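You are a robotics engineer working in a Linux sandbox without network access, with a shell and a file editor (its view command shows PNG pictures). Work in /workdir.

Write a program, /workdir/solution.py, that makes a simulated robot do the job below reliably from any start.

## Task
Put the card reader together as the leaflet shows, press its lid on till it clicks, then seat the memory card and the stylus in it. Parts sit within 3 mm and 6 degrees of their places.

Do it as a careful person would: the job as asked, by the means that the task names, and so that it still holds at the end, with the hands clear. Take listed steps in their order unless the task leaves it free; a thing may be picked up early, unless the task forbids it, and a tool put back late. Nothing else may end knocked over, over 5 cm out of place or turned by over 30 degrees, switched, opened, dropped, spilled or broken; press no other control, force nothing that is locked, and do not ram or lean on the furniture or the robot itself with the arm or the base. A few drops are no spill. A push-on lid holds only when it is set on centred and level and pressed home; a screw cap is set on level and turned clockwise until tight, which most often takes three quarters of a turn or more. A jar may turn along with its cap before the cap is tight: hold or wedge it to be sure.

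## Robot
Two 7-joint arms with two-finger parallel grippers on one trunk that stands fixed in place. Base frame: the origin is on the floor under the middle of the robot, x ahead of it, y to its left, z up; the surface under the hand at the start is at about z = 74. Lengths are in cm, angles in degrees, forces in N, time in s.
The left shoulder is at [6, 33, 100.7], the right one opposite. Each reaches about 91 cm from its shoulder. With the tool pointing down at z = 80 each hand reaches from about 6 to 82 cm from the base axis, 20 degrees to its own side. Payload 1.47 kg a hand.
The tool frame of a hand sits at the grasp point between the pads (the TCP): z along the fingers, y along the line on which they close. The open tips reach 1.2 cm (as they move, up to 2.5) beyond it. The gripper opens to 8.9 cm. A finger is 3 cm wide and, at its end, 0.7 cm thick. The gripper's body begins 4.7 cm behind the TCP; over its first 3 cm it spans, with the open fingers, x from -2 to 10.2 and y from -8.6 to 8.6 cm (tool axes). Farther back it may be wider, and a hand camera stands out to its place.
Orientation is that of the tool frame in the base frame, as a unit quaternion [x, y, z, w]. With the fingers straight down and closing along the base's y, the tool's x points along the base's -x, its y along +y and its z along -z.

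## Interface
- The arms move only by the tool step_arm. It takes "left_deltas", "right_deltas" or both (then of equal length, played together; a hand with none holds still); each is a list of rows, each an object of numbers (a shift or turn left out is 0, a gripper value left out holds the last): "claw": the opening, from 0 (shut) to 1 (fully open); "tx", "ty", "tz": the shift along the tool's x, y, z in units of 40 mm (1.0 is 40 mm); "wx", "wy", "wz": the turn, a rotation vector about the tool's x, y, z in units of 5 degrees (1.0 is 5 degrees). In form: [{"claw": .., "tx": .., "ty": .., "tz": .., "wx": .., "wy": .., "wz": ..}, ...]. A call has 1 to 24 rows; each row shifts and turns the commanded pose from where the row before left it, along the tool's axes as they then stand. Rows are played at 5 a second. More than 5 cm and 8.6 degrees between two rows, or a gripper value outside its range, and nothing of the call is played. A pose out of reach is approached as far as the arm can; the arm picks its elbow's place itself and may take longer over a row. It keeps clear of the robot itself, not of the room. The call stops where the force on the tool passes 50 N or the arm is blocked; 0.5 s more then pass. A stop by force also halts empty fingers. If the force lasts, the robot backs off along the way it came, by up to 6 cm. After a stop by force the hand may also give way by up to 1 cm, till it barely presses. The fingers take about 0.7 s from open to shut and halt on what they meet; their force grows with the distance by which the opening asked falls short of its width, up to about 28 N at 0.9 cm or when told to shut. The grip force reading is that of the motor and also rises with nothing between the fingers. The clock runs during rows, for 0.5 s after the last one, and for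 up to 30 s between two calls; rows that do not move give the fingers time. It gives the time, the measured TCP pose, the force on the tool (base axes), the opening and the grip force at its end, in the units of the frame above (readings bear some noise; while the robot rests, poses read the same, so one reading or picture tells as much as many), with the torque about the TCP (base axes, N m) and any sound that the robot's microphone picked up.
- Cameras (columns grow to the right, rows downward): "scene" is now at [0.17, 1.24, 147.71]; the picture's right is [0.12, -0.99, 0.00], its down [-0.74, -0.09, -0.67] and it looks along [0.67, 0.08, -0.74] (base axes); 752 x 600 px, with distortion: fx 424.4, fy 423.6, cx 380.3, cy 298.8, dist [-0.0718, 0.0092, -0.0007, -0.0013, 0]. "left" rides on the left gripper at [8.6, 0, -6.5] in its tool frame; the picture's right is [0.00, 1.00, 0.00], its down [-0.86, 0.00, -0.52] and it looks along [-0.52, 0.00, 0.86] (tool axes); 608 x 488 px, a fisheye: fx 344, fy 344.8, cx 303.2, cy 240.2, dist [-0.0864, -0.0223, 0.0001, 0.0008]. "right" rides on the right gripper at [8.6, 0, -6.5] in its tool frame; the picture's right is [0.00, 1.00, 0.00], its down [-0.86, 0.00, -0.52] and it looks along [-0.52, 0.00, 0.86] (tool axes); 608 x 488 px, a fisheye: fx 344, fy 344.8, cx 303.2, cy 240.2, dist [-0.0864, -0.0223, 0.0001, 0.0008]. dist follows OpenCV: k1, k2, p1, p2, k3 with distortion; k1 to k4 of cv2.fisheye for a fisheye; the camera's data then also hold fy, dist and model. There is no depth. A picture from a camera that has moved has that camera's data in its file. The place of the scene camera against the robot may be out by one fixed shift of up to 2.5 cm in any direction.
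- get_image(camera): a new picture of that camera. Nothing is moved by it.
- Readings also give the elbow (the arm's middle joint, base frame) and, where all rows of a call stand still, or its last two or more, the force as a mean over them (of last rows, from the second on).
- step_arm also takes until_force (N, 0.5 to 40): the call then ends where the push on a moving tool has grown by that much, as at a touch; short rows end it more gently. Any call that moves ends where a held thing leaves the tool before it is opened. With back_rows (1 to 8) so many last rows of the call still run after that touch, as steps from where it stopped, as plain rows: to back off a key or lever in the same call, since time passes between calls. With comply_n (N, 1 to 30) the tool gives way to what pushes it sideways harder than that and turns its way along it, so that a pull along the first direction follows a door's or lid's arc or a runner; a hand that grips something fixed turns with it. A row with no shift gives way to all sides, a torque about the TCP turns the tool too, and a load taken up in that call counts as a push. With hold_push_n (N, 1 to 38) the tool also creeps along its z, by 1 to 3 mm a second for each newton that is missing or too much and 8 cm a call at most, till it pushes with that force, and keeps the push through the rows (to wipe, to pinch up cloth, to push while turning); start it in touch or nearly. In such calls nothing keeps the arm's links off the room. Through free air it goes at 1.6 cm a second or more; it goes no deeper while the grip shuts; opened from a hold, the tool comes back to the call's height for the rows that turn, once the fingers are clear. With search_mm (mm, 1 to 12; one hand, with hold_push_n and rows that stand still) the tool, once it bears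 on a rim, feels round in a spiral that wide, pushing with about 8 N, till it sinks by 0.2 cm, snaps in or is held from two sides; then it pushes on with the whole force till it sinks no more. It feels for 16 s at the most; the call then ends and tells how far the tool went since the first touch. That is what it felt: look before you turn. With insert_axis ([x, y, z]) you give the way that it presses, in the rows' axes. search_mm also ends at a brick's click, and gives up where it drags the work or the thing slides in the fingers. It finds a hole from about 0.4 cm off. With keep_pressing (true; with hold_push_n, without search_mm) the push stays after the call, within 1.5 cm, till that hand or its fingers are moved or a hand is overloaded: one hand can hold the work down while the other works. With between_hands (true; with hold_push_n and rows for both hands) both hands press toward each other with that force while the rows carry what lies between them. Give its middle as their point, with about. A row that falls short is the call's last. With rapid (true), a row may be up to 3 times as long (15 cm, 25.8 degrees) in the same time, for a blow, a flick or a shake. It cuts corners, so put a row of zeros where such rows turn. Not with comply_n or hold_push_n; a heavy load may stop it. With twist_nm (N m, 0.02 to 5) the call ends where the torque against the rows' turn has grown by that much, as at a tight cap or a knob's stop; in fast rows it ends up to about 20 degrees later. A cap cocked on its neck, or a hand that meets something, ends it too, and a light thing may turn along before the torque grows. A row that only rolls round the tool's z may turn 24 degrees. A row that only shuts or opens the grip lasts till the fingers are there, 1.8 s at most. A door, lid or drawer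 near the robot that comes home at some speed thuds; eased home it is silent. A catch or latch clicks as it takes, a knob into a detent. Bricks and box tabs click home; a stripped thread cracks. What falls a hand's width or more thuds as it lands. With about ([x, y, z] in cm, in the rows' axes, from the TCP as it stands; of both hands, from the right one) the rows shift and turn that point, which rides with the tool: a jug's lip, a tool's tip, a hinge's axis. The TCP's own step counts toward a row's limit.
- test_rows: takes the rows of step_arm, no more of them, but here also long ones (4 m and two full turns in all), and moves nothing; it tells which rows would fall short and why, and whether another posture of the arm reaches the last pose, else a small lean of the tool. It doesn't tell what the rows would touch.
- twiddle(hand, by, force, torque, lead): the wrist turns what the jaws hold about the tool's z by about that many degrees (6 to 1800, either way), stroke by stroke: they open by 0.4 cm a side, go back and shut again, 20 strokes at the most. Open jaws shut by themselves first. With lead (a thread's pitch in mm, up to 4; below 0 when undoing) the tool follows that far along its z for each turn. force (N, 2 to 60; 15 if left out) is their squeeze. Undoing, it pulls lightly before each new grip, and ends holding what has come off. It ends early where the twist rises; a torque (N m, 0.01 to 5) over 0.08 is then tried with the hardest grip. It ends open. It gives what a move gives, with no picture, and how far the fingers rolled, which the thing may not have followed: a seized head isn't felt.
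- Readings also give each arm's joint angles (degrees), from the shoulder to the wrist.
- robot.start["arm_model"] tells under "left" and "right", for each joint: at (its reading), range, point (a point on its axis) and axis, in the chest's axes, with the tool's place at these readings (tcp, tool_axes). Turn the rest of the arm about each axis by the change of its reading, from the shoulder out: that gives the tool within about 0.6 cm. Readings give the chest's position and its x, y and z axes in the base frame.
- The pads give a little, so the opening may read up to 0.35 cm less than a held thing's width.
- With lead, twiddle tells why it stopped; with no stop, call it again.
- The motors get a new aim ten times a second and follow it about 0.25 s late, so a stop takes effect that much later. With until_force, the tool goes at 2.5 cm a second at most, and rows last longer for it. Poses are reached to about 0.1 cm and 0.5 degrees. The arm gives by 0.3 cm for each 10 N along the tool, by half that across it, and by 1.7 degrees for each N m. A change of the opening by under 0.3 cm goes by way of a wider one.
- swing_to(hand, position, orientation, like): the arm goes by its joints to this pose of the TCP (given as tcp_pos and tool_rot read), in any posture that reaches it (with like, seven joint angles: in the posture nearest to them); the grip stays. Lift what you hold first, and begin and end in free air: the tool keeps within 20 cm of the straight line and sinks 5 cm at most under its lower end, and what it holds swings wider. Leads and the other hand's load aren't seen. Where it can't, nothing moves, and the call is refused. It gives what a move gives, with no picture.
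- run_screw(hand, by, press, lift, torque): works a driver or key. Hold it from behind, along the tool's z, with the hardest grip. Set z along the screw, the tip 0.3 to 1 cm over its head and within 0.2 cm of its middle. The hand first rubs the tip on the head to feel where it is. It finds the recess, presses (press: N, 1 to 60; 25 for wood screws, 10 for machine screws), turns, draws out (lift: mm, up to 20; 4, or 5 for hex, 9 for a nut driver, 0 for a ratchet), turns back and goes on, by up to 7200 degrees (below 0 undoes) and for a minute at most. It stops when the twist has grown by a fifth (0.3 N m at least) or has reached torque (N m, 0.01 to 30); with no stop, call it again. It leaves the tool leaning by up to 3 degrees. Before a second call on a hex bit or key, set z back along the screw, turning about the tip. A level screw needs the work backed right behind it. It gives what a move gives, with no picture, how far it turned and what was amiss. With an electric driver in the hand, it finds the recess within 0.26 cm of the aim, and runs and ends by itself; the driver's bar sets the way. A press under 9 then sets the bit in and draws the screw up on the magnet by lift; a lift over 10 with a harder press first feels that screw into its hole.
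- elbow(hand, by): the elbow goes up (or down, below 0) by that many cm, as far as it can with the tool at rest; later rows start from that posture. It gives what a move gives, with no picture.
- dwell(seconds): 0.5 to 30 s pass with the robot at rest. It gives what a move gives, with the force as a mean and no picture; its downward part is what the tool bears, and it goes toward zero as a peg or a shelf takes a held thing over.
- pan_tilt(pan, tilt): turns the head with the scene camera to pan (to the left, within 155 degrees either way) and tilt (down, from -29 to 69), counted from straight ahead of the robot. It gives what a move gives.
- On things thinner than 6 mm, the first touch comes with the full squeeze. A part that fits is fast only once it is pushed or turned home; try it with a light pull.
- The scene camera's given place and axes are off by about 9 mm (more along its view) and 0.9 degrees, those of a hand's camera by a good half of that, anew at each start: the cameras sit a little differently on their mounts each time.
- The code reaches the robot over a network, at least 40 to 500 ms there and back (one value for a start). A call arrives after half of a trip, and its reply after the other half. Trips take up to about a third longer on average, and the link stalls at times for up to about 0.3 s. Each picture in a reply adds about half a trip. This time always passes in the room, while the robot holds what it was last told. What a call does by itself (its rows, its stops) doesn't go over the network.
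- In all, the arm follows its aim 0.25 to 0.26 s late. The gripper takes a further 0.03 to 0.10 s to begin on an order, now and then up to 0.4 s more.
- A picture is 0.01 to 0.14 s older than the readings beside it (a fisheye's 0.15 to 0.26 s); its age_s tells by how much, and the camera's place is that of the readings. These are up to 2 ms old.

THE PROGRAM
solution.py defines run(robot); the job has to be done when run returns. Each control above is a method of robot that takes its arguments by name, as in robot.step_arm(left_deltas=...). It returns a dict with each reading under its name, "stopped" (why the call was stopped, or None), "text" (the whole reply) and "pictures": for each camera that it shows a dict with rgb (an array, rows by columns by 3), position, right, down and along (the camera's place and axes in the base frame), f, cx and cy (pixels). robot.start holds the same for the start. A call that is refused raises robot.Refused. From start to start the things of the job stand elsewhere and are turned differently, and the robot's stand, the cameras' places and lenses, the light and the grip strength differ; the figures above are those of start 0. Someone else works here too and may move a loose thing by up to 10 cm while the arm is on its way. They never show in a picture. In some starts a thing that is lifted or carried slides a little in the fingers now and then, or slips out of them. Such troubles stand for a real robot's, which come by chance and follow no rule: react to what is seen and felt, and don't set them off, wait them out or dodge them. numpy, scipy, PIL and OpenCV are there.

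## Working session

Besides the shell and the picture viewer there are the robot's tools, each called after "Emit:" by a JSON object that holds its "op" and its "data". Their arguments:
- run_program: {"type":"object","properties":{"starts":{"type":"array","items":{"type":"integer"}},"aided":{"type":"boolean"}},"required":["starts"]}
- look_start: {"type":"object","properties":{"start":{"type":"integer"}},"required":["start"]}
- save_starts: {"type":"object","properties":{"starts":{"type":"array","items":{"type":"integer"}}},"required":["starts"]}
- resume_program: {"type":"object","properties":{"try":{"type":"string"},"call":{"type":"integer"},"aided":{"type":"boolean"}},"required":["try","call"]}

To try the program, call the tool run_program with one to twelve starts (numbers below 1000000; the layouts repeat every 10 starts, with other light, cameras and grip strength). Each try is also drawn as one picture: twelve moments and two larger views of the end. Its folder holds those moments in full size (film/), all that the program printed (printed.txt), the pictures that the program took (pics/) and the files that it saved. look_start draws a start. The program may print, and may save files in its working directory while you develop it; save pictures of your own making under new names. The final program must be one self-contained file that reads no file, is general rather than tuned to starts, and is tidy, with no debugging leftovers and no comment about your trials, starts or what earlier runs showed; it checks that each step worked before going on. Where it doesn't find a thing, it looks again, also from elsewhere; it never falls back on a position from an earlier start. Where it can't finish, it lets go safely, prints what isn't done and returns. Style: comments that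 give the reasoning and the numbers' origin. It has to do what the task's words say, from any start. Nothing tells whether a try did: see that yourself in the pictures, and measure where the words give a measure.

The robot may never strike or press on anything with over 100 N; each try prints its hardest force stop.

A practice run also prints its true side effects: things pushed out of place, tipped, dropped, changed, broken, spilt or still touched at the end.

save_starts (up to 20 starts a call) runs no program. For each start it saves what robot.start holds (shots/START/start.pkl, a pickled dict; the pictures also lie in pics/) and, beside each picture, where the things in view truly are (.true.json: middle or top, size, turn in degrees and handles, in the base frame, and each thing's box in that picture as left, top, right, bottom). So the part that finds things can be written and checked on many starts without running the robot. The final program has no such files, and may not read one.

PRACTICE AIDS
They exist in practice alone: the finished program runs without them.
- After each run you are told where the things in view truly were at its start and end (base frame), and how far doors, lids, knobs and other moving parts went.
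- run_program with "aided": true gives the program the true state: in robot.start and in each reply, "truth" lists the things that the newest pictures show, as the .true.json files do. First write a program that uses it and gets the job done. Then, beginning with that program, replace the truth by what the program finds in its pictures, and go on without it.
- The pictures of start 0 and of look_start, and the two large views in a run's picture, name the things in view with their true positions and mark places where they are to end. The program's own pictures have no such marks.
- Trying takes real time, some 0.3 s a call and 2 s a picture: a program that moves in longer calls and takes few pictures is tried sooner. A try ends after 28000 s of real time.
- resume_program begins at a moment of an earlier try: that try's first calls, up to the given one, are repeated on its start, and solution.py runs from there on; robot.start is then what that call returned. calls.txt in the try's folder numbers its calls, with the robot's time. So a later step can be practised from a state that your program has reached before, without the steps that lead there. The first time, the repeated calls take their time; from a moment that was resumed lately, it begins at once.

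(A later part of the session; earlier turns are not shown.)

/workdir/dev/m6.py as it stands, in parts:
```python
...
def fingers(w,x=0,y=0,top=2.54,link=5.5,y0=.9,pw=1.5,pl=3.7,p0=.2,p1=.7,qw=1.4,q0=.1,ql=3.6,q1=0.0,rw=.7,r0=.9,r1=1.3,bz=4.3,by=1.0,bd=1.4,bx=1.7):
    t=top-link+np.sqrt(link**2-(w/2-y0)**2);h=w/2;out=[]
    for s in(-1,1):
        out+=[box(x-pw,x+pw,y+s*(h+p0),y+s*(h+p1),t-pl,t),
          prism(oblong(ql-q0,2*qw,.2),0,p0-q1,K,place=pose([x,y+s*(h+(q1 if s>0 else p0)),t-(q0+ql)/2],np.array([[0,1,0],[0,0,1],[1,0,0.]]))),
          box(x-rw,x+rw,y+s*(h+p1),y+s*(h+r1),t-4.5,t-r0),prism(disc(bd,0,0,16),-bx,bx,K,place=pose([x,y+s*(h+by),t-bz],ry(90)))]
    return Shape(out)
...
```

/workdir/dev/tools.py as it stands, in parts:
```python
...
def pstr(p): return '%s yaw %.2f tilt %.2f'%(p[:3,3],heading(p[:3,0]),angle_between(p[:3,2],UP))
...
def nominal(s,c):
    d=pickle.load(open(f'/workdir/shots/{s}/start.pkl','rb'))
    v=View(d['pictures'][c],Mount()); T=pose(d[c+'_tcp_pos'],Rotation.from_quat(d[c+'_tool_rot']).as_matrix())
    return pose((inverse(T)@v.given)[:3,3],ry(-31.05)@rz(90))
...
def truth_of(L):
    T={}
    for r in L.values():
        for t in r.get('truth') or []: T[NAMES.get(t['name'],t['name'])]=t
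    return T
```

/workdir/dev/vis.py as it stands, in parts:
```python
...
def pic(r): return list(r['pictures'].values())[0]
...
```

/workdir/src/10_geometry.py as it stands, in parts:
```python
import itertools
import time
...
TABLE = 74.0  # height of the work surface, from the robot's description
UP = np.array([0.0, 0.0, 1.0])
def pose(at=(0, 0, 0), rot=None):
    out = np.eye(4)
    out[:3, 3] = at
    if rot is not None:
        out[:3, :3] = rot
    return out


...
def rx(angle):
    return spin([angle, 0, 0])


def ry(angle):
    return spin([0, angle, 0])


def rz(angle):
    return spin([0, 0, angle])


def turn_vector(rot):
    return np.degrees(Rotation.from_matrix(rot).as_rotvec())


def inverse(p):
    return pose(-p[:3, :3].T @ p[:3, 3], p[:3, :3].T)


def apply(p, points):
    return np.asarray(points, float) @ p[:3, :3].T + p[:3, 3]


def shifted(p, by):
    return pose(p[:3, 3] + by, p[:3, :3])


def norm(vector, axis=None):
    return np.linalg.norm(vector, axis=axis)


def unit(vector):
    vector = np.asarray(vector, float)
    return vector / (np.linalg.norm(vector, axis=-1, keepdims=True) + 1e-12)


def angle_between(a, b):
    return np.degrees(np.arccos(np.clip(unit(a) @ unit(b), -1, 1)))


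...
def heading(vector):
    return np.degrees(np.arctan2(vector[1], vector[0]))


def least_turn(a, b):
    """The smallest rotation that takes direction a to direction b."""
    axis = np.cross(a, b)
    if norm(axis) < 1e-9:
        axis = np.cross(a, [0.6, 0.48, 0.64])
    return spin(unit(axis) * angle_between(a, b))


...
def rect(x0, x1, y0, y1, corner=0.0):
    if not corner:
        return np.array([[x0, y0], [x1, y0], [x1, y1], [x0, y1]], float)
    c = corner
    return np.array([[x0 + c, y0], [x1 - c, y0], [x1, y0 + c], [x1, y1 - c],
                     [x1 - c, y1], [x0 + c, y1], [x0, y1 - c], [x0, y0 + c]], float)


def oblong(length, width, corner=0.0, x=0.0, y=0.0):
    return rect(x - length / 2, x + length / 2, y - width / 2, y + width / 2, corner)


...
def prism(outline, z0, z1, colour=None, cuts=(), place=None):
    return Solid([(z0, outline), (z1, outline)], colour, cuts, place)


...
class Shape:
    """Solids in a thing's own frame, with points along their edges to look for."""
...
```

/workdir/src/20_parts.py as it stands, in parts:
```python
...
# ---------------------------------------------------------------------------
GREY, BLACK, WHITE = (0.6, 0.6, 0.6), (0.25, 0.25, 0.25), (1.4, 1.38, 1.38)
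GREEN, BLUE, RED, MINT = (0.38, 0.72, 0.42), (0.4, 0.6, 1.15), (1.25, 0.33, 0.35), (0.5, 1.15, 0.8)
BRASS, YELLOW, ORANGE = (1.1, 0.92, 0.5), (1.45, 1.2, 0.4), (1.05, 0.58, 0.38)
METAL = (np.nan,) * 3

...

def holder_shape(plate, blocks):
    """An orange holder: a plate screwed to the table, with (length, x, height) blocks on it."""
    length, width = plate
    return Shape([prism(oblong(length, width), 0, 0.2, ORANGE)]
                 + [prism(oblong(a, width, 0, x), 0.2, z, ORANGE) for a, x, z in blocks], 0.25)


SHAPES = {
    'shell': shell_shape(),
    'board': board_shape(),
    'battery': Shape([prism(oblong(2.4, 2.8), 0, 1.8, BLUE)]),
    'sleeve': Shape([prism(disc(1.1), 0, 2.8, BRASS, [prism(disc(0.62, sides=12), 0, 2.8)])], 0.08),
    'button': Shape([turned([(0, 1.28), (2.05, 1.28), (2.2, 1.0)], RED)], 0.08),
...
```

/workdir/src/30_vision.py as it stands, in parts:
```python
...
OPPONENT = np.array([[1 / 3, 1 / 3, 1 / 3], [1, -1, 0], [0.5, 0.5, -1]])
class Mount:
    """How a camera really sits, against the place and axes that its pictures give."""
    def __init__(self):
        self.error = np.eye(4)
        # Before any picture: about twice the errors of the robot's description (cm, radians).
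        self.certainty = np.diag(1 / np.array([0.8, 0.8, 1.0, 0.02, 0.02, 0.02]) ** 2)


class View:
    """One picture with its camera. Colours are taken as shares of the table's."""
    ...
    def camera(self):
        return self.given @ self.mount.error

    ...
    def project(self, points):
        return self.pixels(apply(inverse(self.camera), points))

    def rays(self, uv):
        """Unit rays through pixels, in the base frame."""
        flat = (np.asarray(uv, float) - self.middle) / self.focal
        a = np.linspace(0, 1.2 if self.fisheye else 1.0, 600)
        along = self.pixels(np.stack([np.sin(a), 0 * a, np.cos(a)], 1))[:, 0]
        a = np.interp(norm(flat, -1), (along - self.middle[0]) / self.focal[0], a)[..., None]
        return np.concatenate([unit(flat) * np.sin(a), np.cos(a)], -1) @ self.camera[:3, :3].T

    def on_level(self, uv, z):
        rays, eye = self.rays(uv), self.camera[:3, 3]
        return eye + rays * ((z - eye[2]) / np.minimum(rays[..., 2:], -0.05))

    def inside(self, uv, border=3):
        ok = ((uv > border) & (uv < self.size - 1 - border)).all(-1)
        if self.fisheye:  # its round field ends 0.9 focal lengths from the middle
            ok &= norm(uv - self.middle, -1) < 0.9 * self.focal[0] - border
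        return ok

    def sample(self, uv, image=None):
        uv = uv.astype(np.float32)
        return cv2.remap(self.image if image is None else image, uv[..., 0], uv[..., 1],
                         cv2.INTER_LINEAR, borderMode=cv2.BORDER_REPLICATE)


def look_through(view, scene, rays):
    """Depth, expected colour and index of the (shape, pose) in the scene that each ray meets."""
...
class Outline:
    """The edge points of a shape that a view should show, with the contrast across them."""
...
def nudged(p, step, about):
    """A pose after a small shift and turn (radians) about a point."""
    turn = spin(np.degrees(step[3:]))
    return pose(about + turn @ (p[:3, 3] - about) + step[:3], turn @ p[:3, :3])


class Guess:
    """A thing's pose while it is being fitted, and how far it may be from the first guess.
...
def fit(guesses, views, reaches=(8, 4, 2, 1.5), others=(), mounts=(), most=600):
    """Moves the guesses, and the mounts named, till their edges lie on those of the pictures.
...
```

View /workdir/v/a.png

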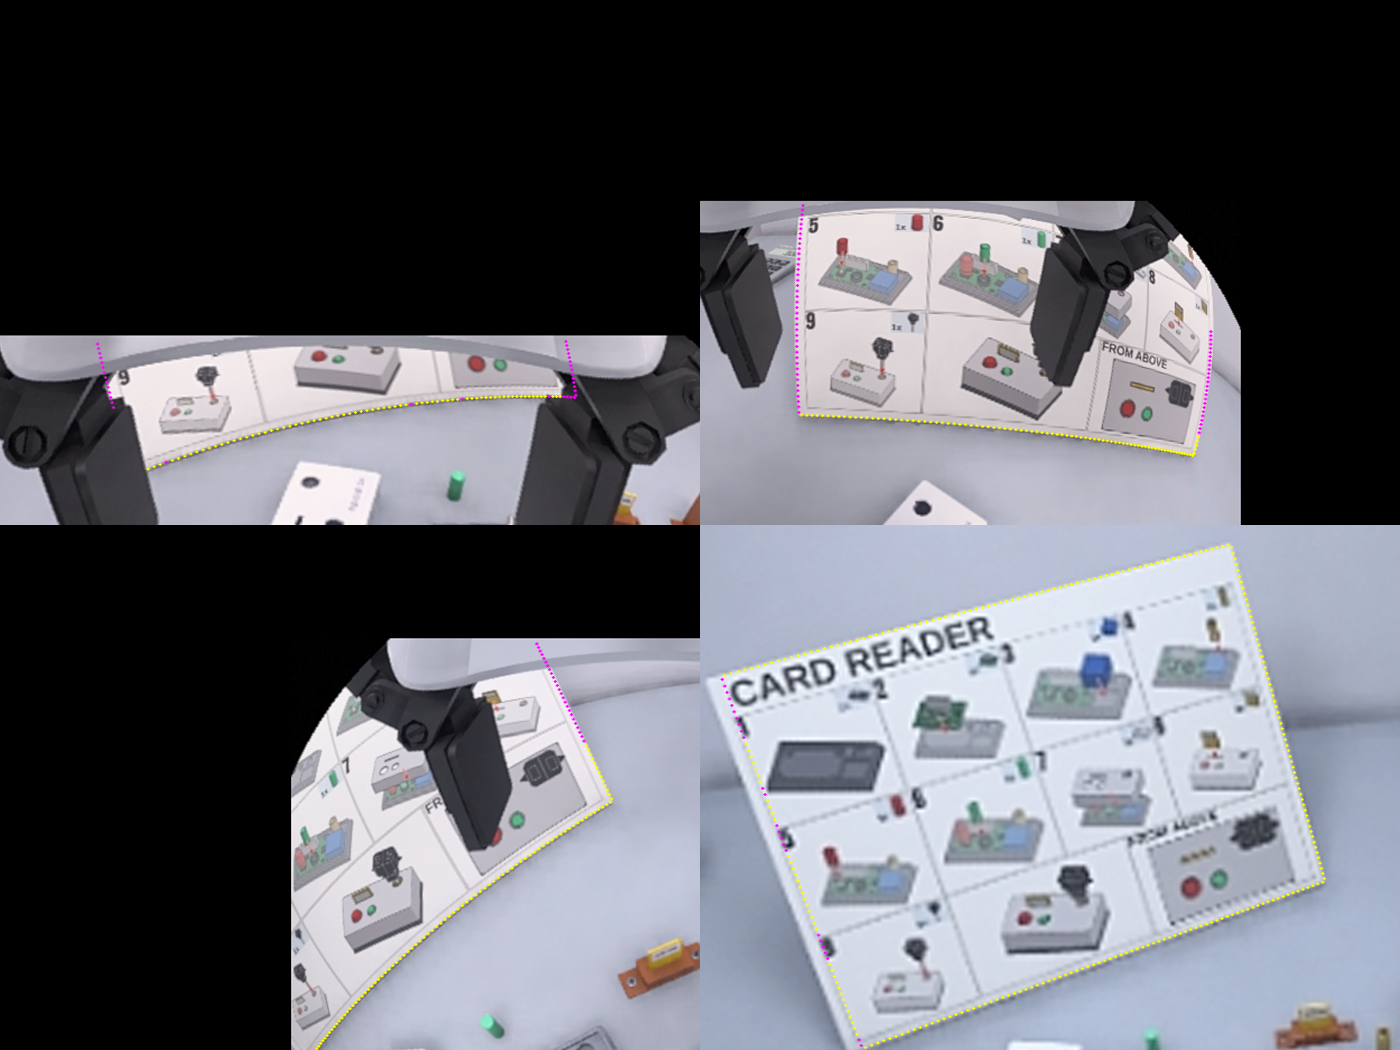

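```bash
cd /workdir; python - <<'E'
import re
s=open('src/20_parts.py').read()
s=s.replace('''GREY, BLACK, WHITE = (0.6, 0.6, 0.6), (0.25, 0.25, 0.25), (1.4, 1.38, 1.38)
GREEN, BLUE, RED, MINT = (0.38, 0.72, 0.42), (0.4, 0.6, 1.15), (1.25, 0.33, 0.35), (0.5, 1.15, 0.8)
BRASS, YELLOW, ORANGE = (1.1, 0.92, 0.5), (1.45, 1.2, 0.4), (1.05, 0.58, 0.38)
''','''GREY, BLACK, WHITE = (0.66, 0.66, 0.66), (0.27, 0.27, 0.27), (1.45, 1.42, 1.4)
GREEN, BLUE, RED, MINT = (0.42, 0.78, 0.48), (0.43, 0.7, 1.2), (1.35, 0.4, 0.38), (0.58, 1.25, 0.85)
BRASS, YELLOW, ORANGE = (1.15, 0.96, 0.52), (1.45, 1.2, 0.4), (1.05, 0.58, 0.38)
''')
s=s.replace('''def holder_shape(''','''def leaflet_shape():
    # A sheet that leans back by 30 degrees, in strips so that its heights make a ramp.
    lean = pose([0, 0, 0.3], rx(-30))
    return Shape([prism(rect(-21, 21, 0, 0.3), 0, 30.2, (1.75, 1.68, 1.56), place=lean)], 0.5)


def holder_shape(''').replace("A sheet that leans back by 30 degrees, in strips so that its heights make a ramp.","A sheet that leans back by 30 degrees; its origin is the middle of its lower edge.")
s=s.replace("""    'rack':""","""    'leaflet': leaflet_shape(),
    'rack':""")
open('src/20_parts.py','w').write(s)
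s=open('src/30_vision.py').read()
s=s.replace("np.array([0.8, 0.8, 1.0, 0.02, 0.02, 0.02])","np.array([1.1, 1.1, 1.2, 0.02, 0.02, 0.02])")
open('src/30_vision.py','w').write(s)
E
cat > src/25_hand.py <<'E'


# ---------------------------------------------------------------------------
# The hand, in the tool's frame: the robot's description, and for the fingers
# what the hand's own camera shows of them.
# ---------------------------------------------------------------------------
DOWN = np.diag([-1.0, 1.0, -1.0])  # fingers down, camera toward the robot
FULL_OPENING = 8.88
PAD = 1.48  # half the width of a pad


def tip_depth(opening):
    """How far the finger tips reach beyond the TCP: they swing on links 5.5 cm long."""
    return np.sqrt(5.5 ** 2 - (opening / 2 - 0.9) ** 2) - 3.04


def block(x0, x1, y0, y1, z0, z1):
    return prism(rect(x0, x1, min(y0, y1), max(y0, y1)), z0, z1, (0.1, 0.1, 0.1))


@functools.lru_cache(None)
def finger_shape(opening):
    """Plate, pad and rib of both fingers."""
    h, t = opening / 2, tip_depth(opening)
    solids = []
    for s in (-1, 1):
        on_plate = pose([0, s * (h + 0.09), t - 1.82], np.eye(3)[[1, 2, 0]])
        solids += [block(-1.52, 1.52, s * (h + 0.16), s * (h + 0.74), t - 3.55, t),
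                   prism(oblong(3.72, 2 * PAD, 0.2), -0.07, 0.07, (0.1, 0.1, 0.1), place=on_plate),
                   block(-0.75, 0.75, s * (h + 0.74), s * (h + 1.42), t - 3.5, t - 0.96)]
    return Shape(solids)


@functools.lru_cache(None)
def knuckle_shape(opening):
    """Rough blocks round the links and the palm, which hide the bottom of the picture."""
    h, t = opening / 2, tip_depth(opening)
    return Shape([block(-1.9, 1.9, s * (h + 0.1), s * (h + 5), -7, t - 3.3) for s in (-1, 1)]
                 + [block(-2, 2, -7, 7, -8, -3.3)], 5)


def skin(x0, x1, y0, y1, z0, z1, spacing):
    """Points all over the outside of a block, and of its mirror image on the other finger."""
    ends = np.array([[x0, y0, z0], [x1, y1, z1]])
    steps = [np.linspace(a, b, int(np.ceil((b - a) / spacing)) + 1) for a, b in ends.T]
    points = np.stack(np.meshgrid(*steps), -1).reshape(-1, 3)
    points = points[(points[:, None] == ends).any((1, 2))]
    return np.vstack([points, points * [1, -1, 1]])


@functools.lru_cache(None)
def hand_points(width, opening):
    """Points on the fingers and on the rest of the hand, as it closes from an opening to a width."""
    shut, wide = width / 2, opening / 2
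    t = max(tip_depth(width), tip_depth(opening))
    tips = np.vstack([skin(-1.52, 1.52, shut, wide + 0.74, t - 0.01, t, 0.3),
                      skin(-0.75, 0.75, wide + 0.9, wide + 1.42, t - 0.97, t - 0.96, 0.3)]
                     + [skin(x, x, shut, wide + 0.74, t - 3.6, t, 0.35) for x in (-1.52, 1.52)])
    body = np.vstack([skin(-1.3, 1.3, shut + 0.5, wide + 3.5, -7, t - 4.2, 1.4),  # links
                      skin(2, 10.2, 0.6, 1.8, -11, -4.7, 1.4),  # camera
                      skin(-3.8, 3.8, 0.7, 5.5, -14, -7.7, 1.6),  # housing
                      skin(-4.5, 4.5, 1.5, 4.5, -29, -14, 3.0)])  # wrist
    return np.unique(tips, axis=0), body
E
sed -i 's/^import itertools/import functools\nimport itertools/' src/10_geometry.py
cat > src/35_finding.py <<'E'


# ---------------------------------------------------------------------------
# Finding things: blobs of the right colour say where, edges say how it lies.
# ---------------------------------------------------------------------------
FLAT = [3, 3, 0.001, 0.01, 0.01, 20]  # slack of a thing that rests on the table
FREE = [3, 3, 3, 20, 20, 20]
ROUND = ('sleeve', 'button', 'pipe')
HOLDERS = ('stand', 'rack', 'card holder', 'cradle')

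# Hue (degrees), saturation and brightness against the table, with a margin round
# what the parts show in light and shade.
LOOKS = {
    'battery': ((195, 240), (0.28, 1), (0.3, 9)),
    'board': ((95, 145), (0.17, 1), (0.3, 1.3)),
    'pipe': ((136, 165), (0.2, 1), (0.4, 9)),
    'button': ((-15, 9), (0.42, 1), (0.4, 9)),
    'sleeve': ((29, 60), (0.25, 1), (0.3, 9)),
    'card': ((31, 60), (0.3, 1), (0.4, 9)),
    'stylus': ((-60, 300), (0, 0.45), (0, 0.42)),
    'lid': ((-60, 300), (0, 0.16), (1.27, 9)),
    'shell': ((-60, 300), (0, 0.2), (0.3, 0.8)),
    **dict.fromkeys(HOLDERS, ((9, 28), (0.3, 1), (0.25, 9))),
}

# The ways a thing can come to rest on the table, the likeliest first.
RESTS = {name: [np.eye(3)] for name in SHAPES}
RESTS.update({name: [np.eye(3), ry(90), rx(180)] for name in ROUND})
RESTS['battery'] += [rx(90), ry(90)]
RESTS['card'] = [rx(-90), rx(90)]
RESTS['stylus'] = [rx(90), rx(180)]
# Ways to stand that need something to lean on.
PROPPED = {'card': [np.eye(3)], 'stylus': [np.eye(3)] + [rx(90) @ rz(a) for a in (45, 90, 135)]}


def resting(name, rot, xy):
    """The pose in which a thing, so turned, rests on the table with its middle at xy."""
    shape = SHAPES[name]
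    centre = rot @ shape.centre
    return pose([xy[0] - centre[0], xy[1] - centre[1], TABLE - (shape.corners @ rot[2]).min()], rot)


def centre_of(name, p):
    return apply(p, SHAPES[name].centre)


def scene_of(things, without=()):
    return [(SHAPES[name], p) for name, p in things.items() if name not in without]


def within_work_area(points):
    """Ahead of the robot, and not much beyond the reach of its hands."""
    x, y = points[..., 0], points[..., 1]
    return (x > 25) & (np.abs(y) < 58) & (np.hypot(x, y) < 95)


def grid(reach_x, reach_y, step):
    x, y = (np.arange(-round(r / step), round(r / step) + 1) * step for r in (reach_x, reach_y))
    return np.stack(np.meshgrid(x, y, [0.0]), -1).reshape(-1, 3)


def shift_scores(view, shape, p, shifts, others=(), gap=2.0):
    """For each shift of a pose, the share of the shape's edges that the picture bears out."""
    outline = Outline(view, shape, p, others, most=110)
    if len(outline.points) < 10:
        return np.zeros(len(shifts))
    uv = view.project(apply(p, outline.points) + shifts[:, None])
    step = (view.sample(uv + gap * outline.across) - view.sample(uv - gap * outline.across))
    step = step @ OPPONENT.T
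    contrast = np.nan_to_num(outline.contrast)
    share = np.where(np.isnan(outline.contrast[:, 0]), norm(step, 2) / 0.4,
                     (step * unit(contrast)).sum(2) / (0.1 + 0.5 * norm(contrast, 1)))
    return (np.clip(share, -0.3, 1) * view.inside(uv)).mean(1)


def best_pose(views, shape, poses, shifts, others=(), gap=2.0):
    """The best score among all these poses and shifts, and that pose."""
    best = (-1, None)
    for p in poses:
        scores = np.mean([shift_scores(v, shape, p, shifts, others, gap) for v in views], 0)
        if scores.max() > best[0]:
            best = (scores.max(), shifted(p, shifts[scores.argmax()]))
    return best


def blobs(view, name, things):
    """Patches of a thing's colour that no known thing explains: place and area (cm2) of each."""
    hue, saturation, value = cv2.split(cv2.cvtColor(cv2.blur(view.image, (2, 2)), cv2.COLOR_RGB2HSV))
    if name == 'shell':  # grey on grey: it is only darker than the table right beside it
        around = cv2.medianBlur(np.clip(100 * value, 1, 255).astype(np.uint8), 121)
        value = 100 * value / around
    mask = np.ones(hue.shape, bool)
    for channel, (low, high) in zip(((hue + 60) % 360 - 60, saturation, value), LOOKS[name]):
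        mask &= (channel >= low) & (channel <= high)
    uv = np.argwhere(mask)[:, ::-1].astype(float)
    uv = uv[view.inside(uv, 8)]
    uv = uv[within_work_area(view.on_level(uv, TABLE + 1))]
    which = look_through(view, scene_of(things, [name]) + view.hand, view.rays(uv))[2]
    known = [n for n in things if n != name]
    # What lies in the shell or stands in a holder may be seen against either.
    see_through = [-1] + [i for i, n in enumerate(known)
                          if name not in HOLDERS + ('shell',) and n in HOLDERS + ('shell',)]
    u, v = uv[np.isin(which, see_through)].astype(int).T
    mask = np.zeros(hue.shape, np.uint8)
    mask[v, u] = 1
    mask = cv2.morphologyEx(mask, cv2.MORPH_CLOSE, np.ones((9, 9) if name == 'shell' else (3, 3)))
    mask = cv2.morphologyEx(mask, cv2.MORPH_OPEN, np.ones((5, 5) if name == 'stylus' else (3, 3)))
    _, _, stats, middles = cv2.connectedComponentsWithStats(mask)
    found = []
    for area, uv in zip(stats[1:, cv2.CC_STAT_AREA], middles[1:]):
        at = view.on_level(uv, TABLE + 1)
        found.append((uv, area * (norm(at - view.camera[:3, 3]) / view.focal[0]) ** 2))
    return found


def sharpest(views, point, things, name, count=3):
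    """The views that see a point from nearest, with nothing but low things in the way."""
    def distance(view):
        to = point - view.camera[:3, 3]
        around = unit(to + grid(1, 1, 1) * min(SHAPES[name].radius, 3))
        tall = [(SHAPES[n], p) for n, p in things.items() if n in ('leaflet', 'stand') and n != name]
        hidden = look_through(view, tall + view.hand, around)[0] < norm(to) - 1
        hidden |= ~view.inside(view.project(view.camera[:3, 3] + around), 10)
        return norm(to) * (1 + 2 * hidden.mean()) if hidden.mean() < 0.7 else np.inf

    ranked = sorted((distance(v), i) for i, v in enumerate(views))
    return [views[i] for d, i in ranked[:count] if d < 1.8 * ranked[0][0]]


def measure(name, p, views, things, reaches=(5, 3, 2, 1.5)):
    """Fits a thing freely; if it turns out to rest on the table, again as resting on it."""
    shape, others = SHAPES[name], scene_of(things, [name])
    guess = Guess(shape, p, [1, 1, 0.5, 8, 8, 10] if len(views) > 1 else [1, 1, 0.02, 2, 2, 10])
    fit([guess], views, reaches, others)
    for rest in RESTS[name]:
        down = guess.pose[:3, :3] @ rest[2]
        if name in ROUND and rest[2, 2] < 0.5 > -rest[2, 2]:  # on its side, any side will do
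            axis = guess.pose[:3, 2]
            down = unit(UP - axis * axis[2])
        level = least_turn(down, UP) @ guess.pose[:3, :3]
        if name in ROUND:
            level = rz(heading(level[:, 2])) @ rest if abs(rest[2, 2]) < 0.5 else rest
        flat = Guess(shape, resting(name, level, guess.centre), FLAT)
        if angle_between(down, UP) < 25 and abs(flat.centre[2] - guess.centre[2]) < 0.6:
            fit([flat], views, reaches[1:], others)
            if flat.agreement > 0.85 * guess.agreement:
                return flat
    return guess


def identify(name, view, uv, views, things):
    """The best fit of a thing to a blob, over all the ways in which it may lie there."""
    shape, others = SHAPES[name], scene_of(things, [name])
    eye = view.camera[:3, 3]
    views = sharpest(views, view.on_level(uv, TABLE + 1), things, name)
    leeway = 0.25 + 0.35 * shape.radius
    starts = []
    for rest in RESTS[name] + PROPPED.get(name, []):
        # Turn in steps that move the thing's ends by half a centimetre.
        yaws = np.arange(0, 360, min(30, np.degrees(0.5 / shape.radius)))
        if name in HOLDERS or name == 'battery' or name in ROUND:
            yaws = yaws[yaws < (1 if name in ROUND and abs(rest[2, 2]) > 0.5 else 180)]
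        # The stylus's blob is its head.
        mark = [0, 0, 5.7] if name == 'stylus' else shape.centre
        poses = [resting(name, rz(yaw) @ rest, [0, 0]) for yaw in yaws]
        poses = [shifted(p, view.on_level(uv, apply(p, mark)[2]) - apply(p, mark)) for p in poses]
        starts.append(best_pose([view], shape, poses, grid(leeway, leeway, 0.22), others))
    fits = []
    for score, p in starts:
        if score < 0.75 * max(s for s, _ in starts) or not views:
            continue
        if name not in HOLDERS:
            # It may lie on something: try it higher up along the line of sight, and tipped.
            ray = eye - centre_of(name, p)
            p = best_pose(views, shape, [p], np.arange(0, 4, 0.15)[:, None] * ray / ray[2], others)[1]
            tips = [np.r_[0, 0, 0, np.radians(t)] for t in grid(1, 1, 1) * 11]
            nearby = np.vstack([grid(0.4, 0.4, 0.2) + [0, 0, z] for z in (-0.25, 0, 0.25, 0.5)])
            p = best_pose(views, shape, [nudged(p, t, centre_of(name, p)) for t in tips],
                          nearby, others)[1]
        fits.append(measure(name, p, views, things))
    return max(fits, key=lambda g: g.agreement, default=None)


# Area in cm2 of each thing's blob as the hands see it from above and aslant.
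AREAS = {'battery': 8, 'board': 14, 'pipe': 2.3, 'button': 3, 'sleeve': 2.6, 'card': 3, 'stylus': 7,
         'lid': 55, 'shell': 45, 'stand': 30, 'rack': 28, 'card holder': 10, 'cradle': 15}


def find(name, views, things):
    """Looks for a thing all over these views. Returns its best fit, or None."""
    leads = []
    for view in views:
        for uv, area in blobs(view, name, things):
            odd = abs(np.log(area / AREAS[name]))
            if odd < 1.5:
                distance = norm(view.on_level(uv, TABLE + 1) - view.camera[:3, 3])
                leads.append((odd + distance / 20, view, uv))
    fits, tried = [], []
    for _, view, uv in sorted(leads, key=lambda lead: lead[0]):
        at = view.on_level(uv, TABLE + 1)
        if len(tried) < 6 and sum(norm(at - other) < 3 for other in tried) < 2:
            tried.append(at)
            guess = identify(name, view, uv, views, things)
            if guess is not None and guess.agreement > 0.4:
                fits.append(guess)
                if guess.agreement > 0.65:
                    break
    return max(fits, key=lambda g: g.agreement, default=None)


def find_leaflet(view):
    """The leaflet's pose from the scene picture; it stands behind the parts, facing the robot."""
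    poses = [pose([80, 0, TABLE], rz(yaw)) for yaw in range(-146, -30, 4)]
    score, p = best_pose([view], SHAPES['leaflet'], poses, grid(30, 45, 1.5), gap=5)
    return p if score > 0.3 else None
E
cat >> dev/tools.py <<'E'
def survey_views(s,run='005'):
    M=pickle.load(open('/workdir/dev/mounts005.pkl','rb'))
    L=pickle.load(open(f'/workdir/runs/{run}_start{s}/log.pkl','rb'));V=[]
    for c in('left','right'):
        m=Mount();m.error=M[s,c];N=inverse(nominal(s,c))
        for i in range(4):
            v=View(pic(L[c+str(i)]),m);T=v.given@N;v.hand=[(finger_shape(8.88),T),(knuckle_shape(8.88),T)];V.append(v)
    return V,View(pic(L['scene']),Mount()),truth_of(L)
E
cat > dev/t5.py <<'E'
from tools import *
for s in map(int,sys.argv[1].split(',')):
    V,S,T=survey_views(s);t0=time.time()
    things={'leaflet':find_leaflet(S)}
    g=Guess(SHAPES['leaflet'],things['leaflet'],FLAT);fit([g],V,(25,12,6,3));things['leaflet']=g.pose
    t=T['leaflet'];print('==',s,'leaflet',(g.pose@[0,9.55,0,1])[:2]-t['centre'][:2],round(heading(g.pose[:3,0])-t['yaw'],1),round(g.agreement,2),round(time.time()-t0,1))
    for n in HOLDERS+('lid','battery','board','button','pipe','card','sleeve','shell','stylus'):
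        t0=time.time();g=find(n,V,things)
        if g is None: print(n,'NONE',round(time.time()-t0,1));continue
        things[n]=g.pose
        if n in T:
            t=T[n];print('%-8s'%n,g.centre-t['centre'],'yaw %.0f/%.0f tilt %.0f/%.0f'%(heading(g.pose[:3,0]),t['yaw'],angle_between(g.pose[:3,2],UP),t['tilt']),'agr %.2f'%g.agreement,'%.1fs'%(time.time()-t0))
        else: print('%-8s'%n,pstr(g.pose),'agr %.2f'%g.agreement,'%.1fs'%(time.time()-t0))
    pickle.dump(things,open(f'dev/things{s}.pkl','wb'))
E
python dev/t5.py 0,3
```

```text
== 0 leaflet [0.05  0.028] -0.4 0.91 4.3
stand    [ 72.38  -24.893  74.   ] yaw 90.22 tilt 0.00 agr 0.84 2.6s
rack     [ 63.899 -18.427  74.   ] yaw 90.08 tilt 0.00 agr 0.90 1.9s
card holder [ 71.871 -13.42   74.   ] yaw 90.15 tilt 0.00 agr 0.91 1.5s
cradle   [62.505 15.116 74.   ] yaw 90.07 tilt 0.00 agr 0.66 0.6s
lid      [ 0.022  0.071 -0.206] yaw -98/-98 tilt 0/0 agr 0.76 6.9s
battery  [-0.016  0.093 -0.219] yaw 173/-7 tilt 0/0 agr 0.91 2.2s
board    [ 0.003  0.05  -0.254] yaw -156/-156 tilt 0/0 agr 0.85 2.3s
button   [-0.03   0.063 -0.215] yaw 0/164 tilt 179/0 agr 0.96 1.7s
pipe     [-0.136  0.087 -0.   ] yaw 2/-106 tilt 0/0 agr 0.92 1.7s
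card     [-0.076  0.07  -0.134] yaw -90/-90 tilt 0/0 agr 0.98 1.5s
sleeve   [ 0.005  0.058 -0.16 ] yaw 1/-64 tilt 1/0 agr 0.80 1.5s
shell    [-0.128  0.098  0.05 ] yaw -98/-98 tilt 0/0 agr 0.57 18.8s
stylus   [-0.015  0.026 -0.074] yaw -14/-13 tilt 80/79 agr 0.61 32.7s
== 3 leaflet [-0.006 -0.07 ] 0.1 0.89 5.9
stand    [67.329 -9.993 74.   ] yaw 90.09 tilt 0.00 agr 0.73 2.3s
rack     [58.871 -3.733 74.   ] yaw 90.13 tilt 0.00 agr 0.86 2.3s
card holder [66.898  1.46  74.   ] yaw 90.07 tilt 0.00 agr 0.72 1.5s
cradle   [57.482 30.025 74.   ] yaw 89.89 tilt 0.00 agr 0.59 1.5s
lid      [-0.056 -0.043  0.002] yaw 174/174 tilt 0/0 agr 0.67 4.5s
battery  [-0.037 -0.048 -0.   ] yaw 88/-91 tilt 0/0 agr 0.75 2.1s
board    [-0.057 -0.089 -0.078] yaw 32/32 tilt 16/16 agr 0.80 2.3s
button   [-0.051 -0.058 -0.251] yaw 2/164 tilt 180/0 agr 1.00 1.2s
pipe     [-0.162 -0.047 -0.   ] yaw -0/48 tilt 180/0 agr 0.90 1.4s
card     [ 0.007 -0.02  -0.251] yaw -90/-90 tilt 0/0 agr 0.55 6.7s
sleeve   [-0.036 -0.016 -0.   ] yaw 2/140 tilt 0/0 agr 0.94 1.6s
shell    [-0.127 -0.029  0.05 ] yaw 12/12 tilt 0/0 agr 0.68 3.9s
stylus   [-0.101  0.027 -0.014] yaw -12/-13 tilt 1/0 agr 0.65 6.1s
```

```bash
cd /workdir; python - <<'E'
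s=open('src/35_finding.py').read()
s=s.replace("RESTS.update({name: [np.eye(3), ry(90), rx(180)] for name in ROUND})","RESTS.update({name: [np.eye(3), ry(90)] for name in ROUND})")
s=s.replace("if guess.agreement > 0.65:","if guess.agreement > (0.7 if name in ROUND else 0.52):")
open('src/35_finding.py','w').write(s)
s=open('dev/t5.py').read()
s=s.replace("        else: print('%-8s'%n,pstr(g.pose),'agr %.2f'%g.agreement,'%.1fs'%(time.time()-t0))","        else: print('%-8s'%n,g.pose[:2,3],'agr %.2f'%g.agreement,end='; ' if n!='cradle' else '\\n')")
open('dev/t5.py','w').write(s)
E
export OMP_NUM_THREADS=1 OPENBLAS_NUM_THREADS=1; (python dev/t5.py 1,2,4,5 > /tmp/a.txt 2>&1 &  python dev/t5.py 6,7,8,9 > /tmp/b.txt 2>&1; wait); cat /tmp/a.txt /tmp/b.txt
```

```text
== 1 leaflet [0.002 0.035] -0.0 0.9 6.4
stand    [ 72.401 -14.947] agr 0.83; rack     [63.907 -8.383] agr 0.62; card holder [61.947 25.112] agr 0.71; cradle   [62.467 25.178] agr 0.70
lid      [-0.809 -0.554  0.854] yaw -2/-3 tilt 5/0 agr 0.60 3.5s
battery  [-0.043  0.07  -0.229] yaw 120/-60 tilt 1/0 agr 0.86 1.4s
board    [-0.008  0.106 -0.265] yaw 1/1 tilt 0/0 agr 0.84 2.0s
button   [-0.079 -0.041 -0.   ] yaw 6/32 tilt 0/0 agr 0.60 1.3s
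pipe     [-0.107 -0.    -0.   ] yaw 10/44 tilt 0/0 agr 0.88 0.8s
card     [ 0.438 -0.195 -0.007] yaw 83/-90 tilt 22/0 agr 0.47 7.0s
sleeve   [-0.075  0.007 -0.   ] yaw 9/59 tilt 0/0 agr 0.85 0.8s
shell    [ 0.037  0.037 -0.236] yaw -64/-64 tilt 0/0 agr 0.58 3.7s
stylus   [-0.042  0.003 -0.214] yaw -54/-54 tilt 89/90 agr 0.72 5.8s
== 2 leaflet [ 0.146 -0.041] -0.2 0.96 4.5
stand    [ 77.423 -19.965] agr 0.85; rack     [ 68.922 -13.258] agr 0.83; card holder [66.984 20.082] agr 0.64; cradle   [67.661 20.107] agr 0.82
lid      [ 0.096  0.018 -0.231] yaw 171/171 tilt 1/0 agr 0.84 2.7s
battery  [ 0.145  0.094 -0.242] yaw 30/30 tilt 1/0 agr 0.96 0.7s
board    [-0.009  0.035 -0.008] yaw 130/130 tilt 0/0 agr 0.82 1.2s
button   [-0.    -0.054 -0.   ] yaw -11/-2 tilt 0/0 agr 0.89 0.5s
pipe     [-0.074  0.001 -0.   ] yaw -10/-172 tilt 0/0 agr 0.91 0.6s
card     [ 0.009  0.069 -0.136] yaw 90/-90 tilt 1/0 agr 0.63 1.1s
sleeve   [-0.014  0.046 -0.   ] yaw 4/-132 tilt 0/0 agr 0.87 0.6s
shell    [-0.021  0.03   0.05 ] yaw -122/-122 tilt 0/0 agr 0.62 2.5s
stylus   [ 0.127  0.085 -0.216] yaw 46/-140 tilt 93/90 agr 0.59 5.9s
== 4 leaflet [ 0.047 -0.014] -0.3 0.97 3.7
stand    [ 72.459 -24.94 ] agr 0.83; rack     [ 63.972 -18.467] agr 0.89; card holder [ 71.955 -13.465] agr 0.80; cradle   [62.467 15.043] agr 0.73
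lid      [-0.021  0.081 -0.245] yaw -141/-141 tilt 1/0 agr 0.82 2.8s
battery  [-0.011  0.068 -0.   ] yaw 90/90 tilt 0/0 agr 0.90 0.9s
board    [ 0.152 -0.017 -0.304] yaw -60/-60 tilt 12/13 agr 0.76 1.3s
button   [-0.001  0.055 -0.   ] yaw 16/169 tilt 0/0 agr 0.91 0.6s
pipe     [ 0.089  0.016 -0.175] yaw 1/111 tilt 3/0 agr 0.88 0.9s
card     [ 0.043  0.042 -0.114] yaw 91/-90 tilt 2/0 agr 0.95 0.9s
sleeve   [ 0.105  0.08  -0.288] yaw -2/-158 tilt 2/0 agr 0.94 0.5s
shell    [ 0.091  0.03  -0.252] yaw -96/-96 tilt 0/0 agr 0.73 2.3s
stylus   [ 0.049  0.1   -0.35 ] yaw -135/-137 tilt 90/95 agr 0.68 4.4s
== 5 leaflet [ 0.054 -0.055] 0.3 0.91 4.2
stand    [ 72.458 -34.98 ] agr 0.89; rack     [ 63.958 -28.284] agr 0.89; card holder [ 71.961 -23.52 ] agr 0.87; cradle   [62.493  5.085] agr 0.74
lid      [-0.09   0.001  0.002] yaw 107/106 tilt 0/0 agr 0.72 5.8s
battery  [-0.049 -0.019 -0.   ] yaw 134/-46 tilt 0/0 agr 0.94 0.7s
board    [-0.072 -0.003 -0.008] yaw -93/-93 tilt 0/0 agr 0.80 1.7s
button   [-0.005  0.014 -0.   ] yaw 8/54 tilt 0/0 agr 0.91 0.6s
pipe     [-0.062 -0.018 -0.   ] yaw 18/-160 tilt 0/0 agr 0.87 0.6s
card     [ 0.116  0.161 -0.486] yaw -3/-90 tilt 80/0 agr 0.60 1.5s
sleeve   [-0.107  0.018 -0.   ] yaw 2/-142 tilt 0/0 agr 0.81 0.8s
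shell    [-0.015 -0.011  0.05 ] yaw -85/-86 tilt 0/0 agr 0.68 2.6s
stylus   [-0.079 -0.004  0.112] yaw 144/146 tilt 85/79 agr 0.52 6.3s
== 6 leaflet [ 0.047 -0.079] 0.1 0.92 6.7
stand    [ 67.429 -29.991] agr 0.90; rack     [ 58.967 -25.067] agr 0.75; card holder [ 66.924 -18.544] agr 0.91; cradle   [57.492  9.918] agr 0.76
lid      [ 0.042 -0.018 -0.209] yaw 160/161 tilt 0/0 agr 0.80 7.5s
battery  [ 0.016 -0.051 -0.2  ] yaw 57/57 tilt 1/0 agr 0.95 0.8s
board    [-0.011  0.022 -0.212] yaw -179/-179 tilt 0/0 agr 0.89 2.1s
button   [-0.033  0.012 -0.   ] yaw -7/152 tilt 0/0 agr 0.90 0.9s
pipe     [-0.029 -0.08  -0.   ] yaw -9/-133 tilt 0/0 agr 0.88 0.8s
card     [-0.016 -0.051 -0.149] yaw -90/-90 tilt 0/0 agr 0.94 1.6s
sleeve   [ 0.006  0.01  -0.   ] yaw 6/76 tilt 0/0 agr 0.87 0.6s
shell    [ 0.01  -0.051  0.05 ] yaw 49/49 tilt 0/0 agr 0.61 3.2s
stylus   [-0.039 -0.009  0.05 ] yaw -81/-81 tilt 90/90 agr 0.76 6.5s
== 7 leaflet [-0.027 -0.067] 0.4 0.96 4.6
stand    [ 72.353 -24.993] agr 0.87; rack     [ 63.877 -18.729] agr 0.89; card holder [ 71.862 -13.517] agr 0.90; cradle   [62.492 14.971] agr 0.68
lid      [ 0.021  0.041 -0.18 ] yaw -72/-72 tilt 0/0 agr 0.77 3.3s
battery  [-0.052 -0.066 -0.   ] yaw 120/120 tilt 0/0 agr 0.78 0.9s
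board    [-0.115 -0.007 -0.008] yaw -146/-146 tilt 0/0 agr 0.81 1.6s
button   [-0.045 -0.061 -0.   ] yaw -11/18 tilt 0/0 agr 0.82 1.0s
pipe     [-0.042  0.018 -0.   ] yaw -2/32 tilt 0/0 agr 0.81 1.0s
card     [-0.066 -0.034 -0.133] yaw -89/-90 tilt 0/0 agr 0.91 1.5s
sleeve   [-0.043 -0.05  -0.179] yaw -0/93 tilt 1/0 agr 0.88 0.5s
shell    [-0.054  0.001  0.05 ] yaw 78/78 tilt 0/0 agr 0.71 2.3s
stylus   [-0.041  0.062  0.05 ] yaw 22/28 tilt 90/90 agr 0.69 9.5s
== 8 leaflet [-0.052  0.016] -0.2 0.94 3.7
stand    [ 72.365 -19.961] agr 0.82; rack     [ 63.871 -13.256] agr 0.84; card holder [61.942 20.089] agr 0.70; cradle   [62.45  20.036] agr 0.77
lid      [-0.068  0.007  0.002] yaw 60/60 tilt 0/0 agr 0.64 2.7s
battery  [-0.132  0.033 -0.   ] yaw 41/40 tilt 0/0 agr 0.77 0.9s
board    [-0.09   0.042 -0.008] yaw -134/-134 tilt 0/0 agr 0.74 1.4s
button   [-0.074  0.019 -0.281] yaw -0/123 tilt 1/0 agr 0.87 1.0s
pipe     [-0.222  0.035 -0.006] yaw -179/-170 tilt 90/90 agr 0.81 0.5s
card     [ 0.366 -0.232 -0.012] yaw 82/-90 tilt 18/8 agr 0.54 1.8s
sleeve   [ 0.028  0.102 -0.236] yaw 1/-179 tilt 1/0 agr 0.78 0.5s
shell    [-0.129  0.011  0.05 ] yaw -75/-75 tilt 0/0 agr 0.64 2.4s
stylus   [-0.082 -0.047 -0.134] yaw -165/-166 tilt 78/77 agr 0.85 4.3s
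== 9 leaflet [-0.008  0.004] -0.5 0.93 4.3
stand    [ 67.521 -19.996] agr 0.86; rack     [ 58.943 -13.352] agr 0.88; card holder [56.944 20.008] agr 0.56; cradle   [57.462 19.922] agr 0.73
lid      [-0.091 -0.026  0.002] yaw -14/-14 tilt 0/0 agr 0.60 3.7s
battery  [-0.02  -0.035 -0.   ] yaw 150/150 tilt 0/0 agr 0.95 0.7s
board    [-0.058  0.022 -0.008] yaw 16/16 tilt 0/0 agr 0.78 1.7s
button   [-0.053 -0.009 -0.204] yaw 2/-43 tilt 1/0 agr 0.87 0.7s
pipe     [-0.136  0.016  0.   ] yaw 8/-33 tilt 0/0 agr 0.93 0.7s
card     [-0.525  0.058 -0.165] yaw -90/-90 tilt 20/0 agr 0.50 5.8s
sleeve   [-0.065  0.018 -0.   ] yaw 3/127 tilt 0/0 agr 0.77 0.7s
shell    [-0.012  0.074  0.05 ] yaw -84/-84 tilt 0/0 agr 0.61 2.7s
stylus   [-0.028 -0.089 -0.253] yaw -126/-130 tilt 100/102 agr 0.63 5.5s
```

```bash
cd /workdir; cat > dev/t6.py <<'E'
from tools import *
out={}
for s in map(int,sys.argv[1].split(',')):
    V,S,T=survey_views(s);things=pickle.load(open(f'dev/things{s}.pkl','rb'))
    names=[n for n in ('lid','battery','board','button','pipe','sleeve','shell') if T[n]['tilt']==0]+['stand']
    for W in (V[:4],V[4:]):
        m=W[0].mount;e0=m.error.copy()
        f=Guess(finger_shape(8.88),W[0].hand[0][1],[.001]*6);hand=W[0].hand;W[0].hand=[]
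        fit([f],W[:1],(2,2),mounts=[m]);W[0].hand=hand;e0=m.error.copy();sp=np.sqrt(np.diag(m.spread));m.certainty=np.linalg.inv(m.spread)
        G=[Guess(SHAPES[n],resting(n,rz(heading(things[n][:3,0])),centre_of(n,things[n])),[1,1,.3,.01,.01,5]) for n in names]
        fit(G,W,(5,3,2,1.5),scene_of(things,names),[m],most=200)
        d=inverse(e0)@m.error
        print(s,d[:3,3],turn_vector(d[:3,:3]),'z',np.round([g.pose[2,3]-74 for g in G if g.support>20],2),np.round(np.mean([g.agreement for g in G if g.support>20]),2))
print(sp[:3],np.degrees(sp[3:]))
E
export OMP_NUM_THREADS=1 OPENBLAS_NUM_THREADS=1; (python dev/t6.py 0,1,2,3,4 > /tmp/a.txt 2>&1 &  python dev/t6.py 5,6,7,8,9 > /tmp/b.txt 2>&1; wait); cat /tmp/a.txt /tmp/b.txt
```

```text
0 [ 0.015 -0.     0.002] [-0.024 -0.111 -0.054] z [-0.2  -0.18 -0.2  -0.14 -0.07 -0.04 -0.14 -0.02] 0.88
0 [ 0.049  0.015 -0.015] [ 0.096 -0.249  0.012] z [-0.21 -0.23 -0.15 -0.1  -0.09 -0.11 -0.1  -0.06] 0.88
1 [-0.001 -0.025 -0.006] [-0.148 -0.03  -0.09 ] z [ 0.05 -0.32 -0.22 -0.38 -0.33 -0.17 -0.27 -0.38] 0.85
1 [ 0.052 -0.017  0.002] [-0.102 -0.206  0.09 ] z [ 0.07 -0.21 -0.17 -0.1  -0.1  -0.15 -0.14 -0.1 ] 0.87
2 [ 0.028  0.003 -0.008] [ 0.008 -0.131  0.021] z [-0.17 -0.22 -0.14 -0.14 -0.09 -0.14 -0.2  -0.03] 0.86
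2 [ 0.036 -0.01   0.003] [-0.066 -0.146  0.059] z [-0.12 -0.1  -0.   -0.05 -0.09 -0.11 -0.09 -0.11] 0.87
3 [-0.026 -0.048  0.02 ] [-0.315  0.089 -0.089] z [-0.12 -0.07 -0.16 -0.15 -0.02  0.   -0.19] 0.89
3 [ 0.025 -0.011  0.003] [-0.071 -0.094  0.059] z [-0.13 -0.17 -0.09 -0.06 -0.11 -0.1  -0.06] 0.85
4 [ 0.03   0.012 -0.014] [ 0.077 -0.133  0.009] z [-0.21 -0.1  -0.2  -0.17 -0.16] 0.89
4 [ 0.047  0.011 -0.009] [ 0.061 -0.216  0.035] z [-0.2  -0.2  -0.08 -0.05 -0.03 -0.11 -0.01] 0.88
[0.121 0.099 0.048] [0.602 0.51  0.226]
5 [ 0.01  -0.004 -0.003] [-0.027 -0.062 -0.032] z [-0.17 -0.12 -0.07 -0.12 -0.1  -0.17] 0.87
5 [ 0.019  0.019 -0.01 ] [ 0.104 -0.074  0.047] z [-0.16 -0.08 -0.12 -0.08 -0.09 -0.15 -0.1  -0.11] 0.87
6 [-0.035  0.001 -0.005] [-0.003  0.112 -0.138] z [-0.2  -0.22 -0.22 -0.03 -0.1  -0.08 -0.24 -0.07] 0.89
6 [-0.001  0.027 -0.015] [ 0.135 -0.011 -0.03 ] z [-0.05 -0.09 -0.12 -0.08 -0.1  -0.12 -0.13 -0.06] 0.88
7 [-0.01  -0.004 -0.002] [-0.037  0.023 -0.061] z [-0.19 -0.26 -0.24 -0.18 -0.27 -0.1  -0.13] 0.87
7 [-0.004 -0.01  -0.   ] [-0.077 -0.009 -0.041] z [-0.12 -0.16 -0.15 -0.16 -0.09 -0.13 -0.08 -0.06] 0.88
8 [-0.018  0.02  -0.017] [ 0.112  0.065 -0.041] z [-0.13 -0.15 -0.16 -0.19 -0.15 -0.09 -0.17] 0.86
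8 [ 0.015 -0.012  0.002] [-0.095 -0.08  -0.001] z [-0.19 -0.18 -0.17 -0.15 -0.12 -0.12 -0.08] 0.87
9 [ 0.032  0.059 -0.034] [ 0.32  -0.123  0.044] z [-0.24 -0.08 -0.14 -0.13 -0.2  -0.12 -0.16 -0.19] 0.89
9 [-0.029 -0.027  0.014] [-0.18   0.103 -0.061] z [-0.11 -0.14 -0.09 -0.14 -0.1  -0.17 -0.09 -0.16] 0.88
[0.135 0.122 0.061] [0.677 0.522 0.26 ]
```

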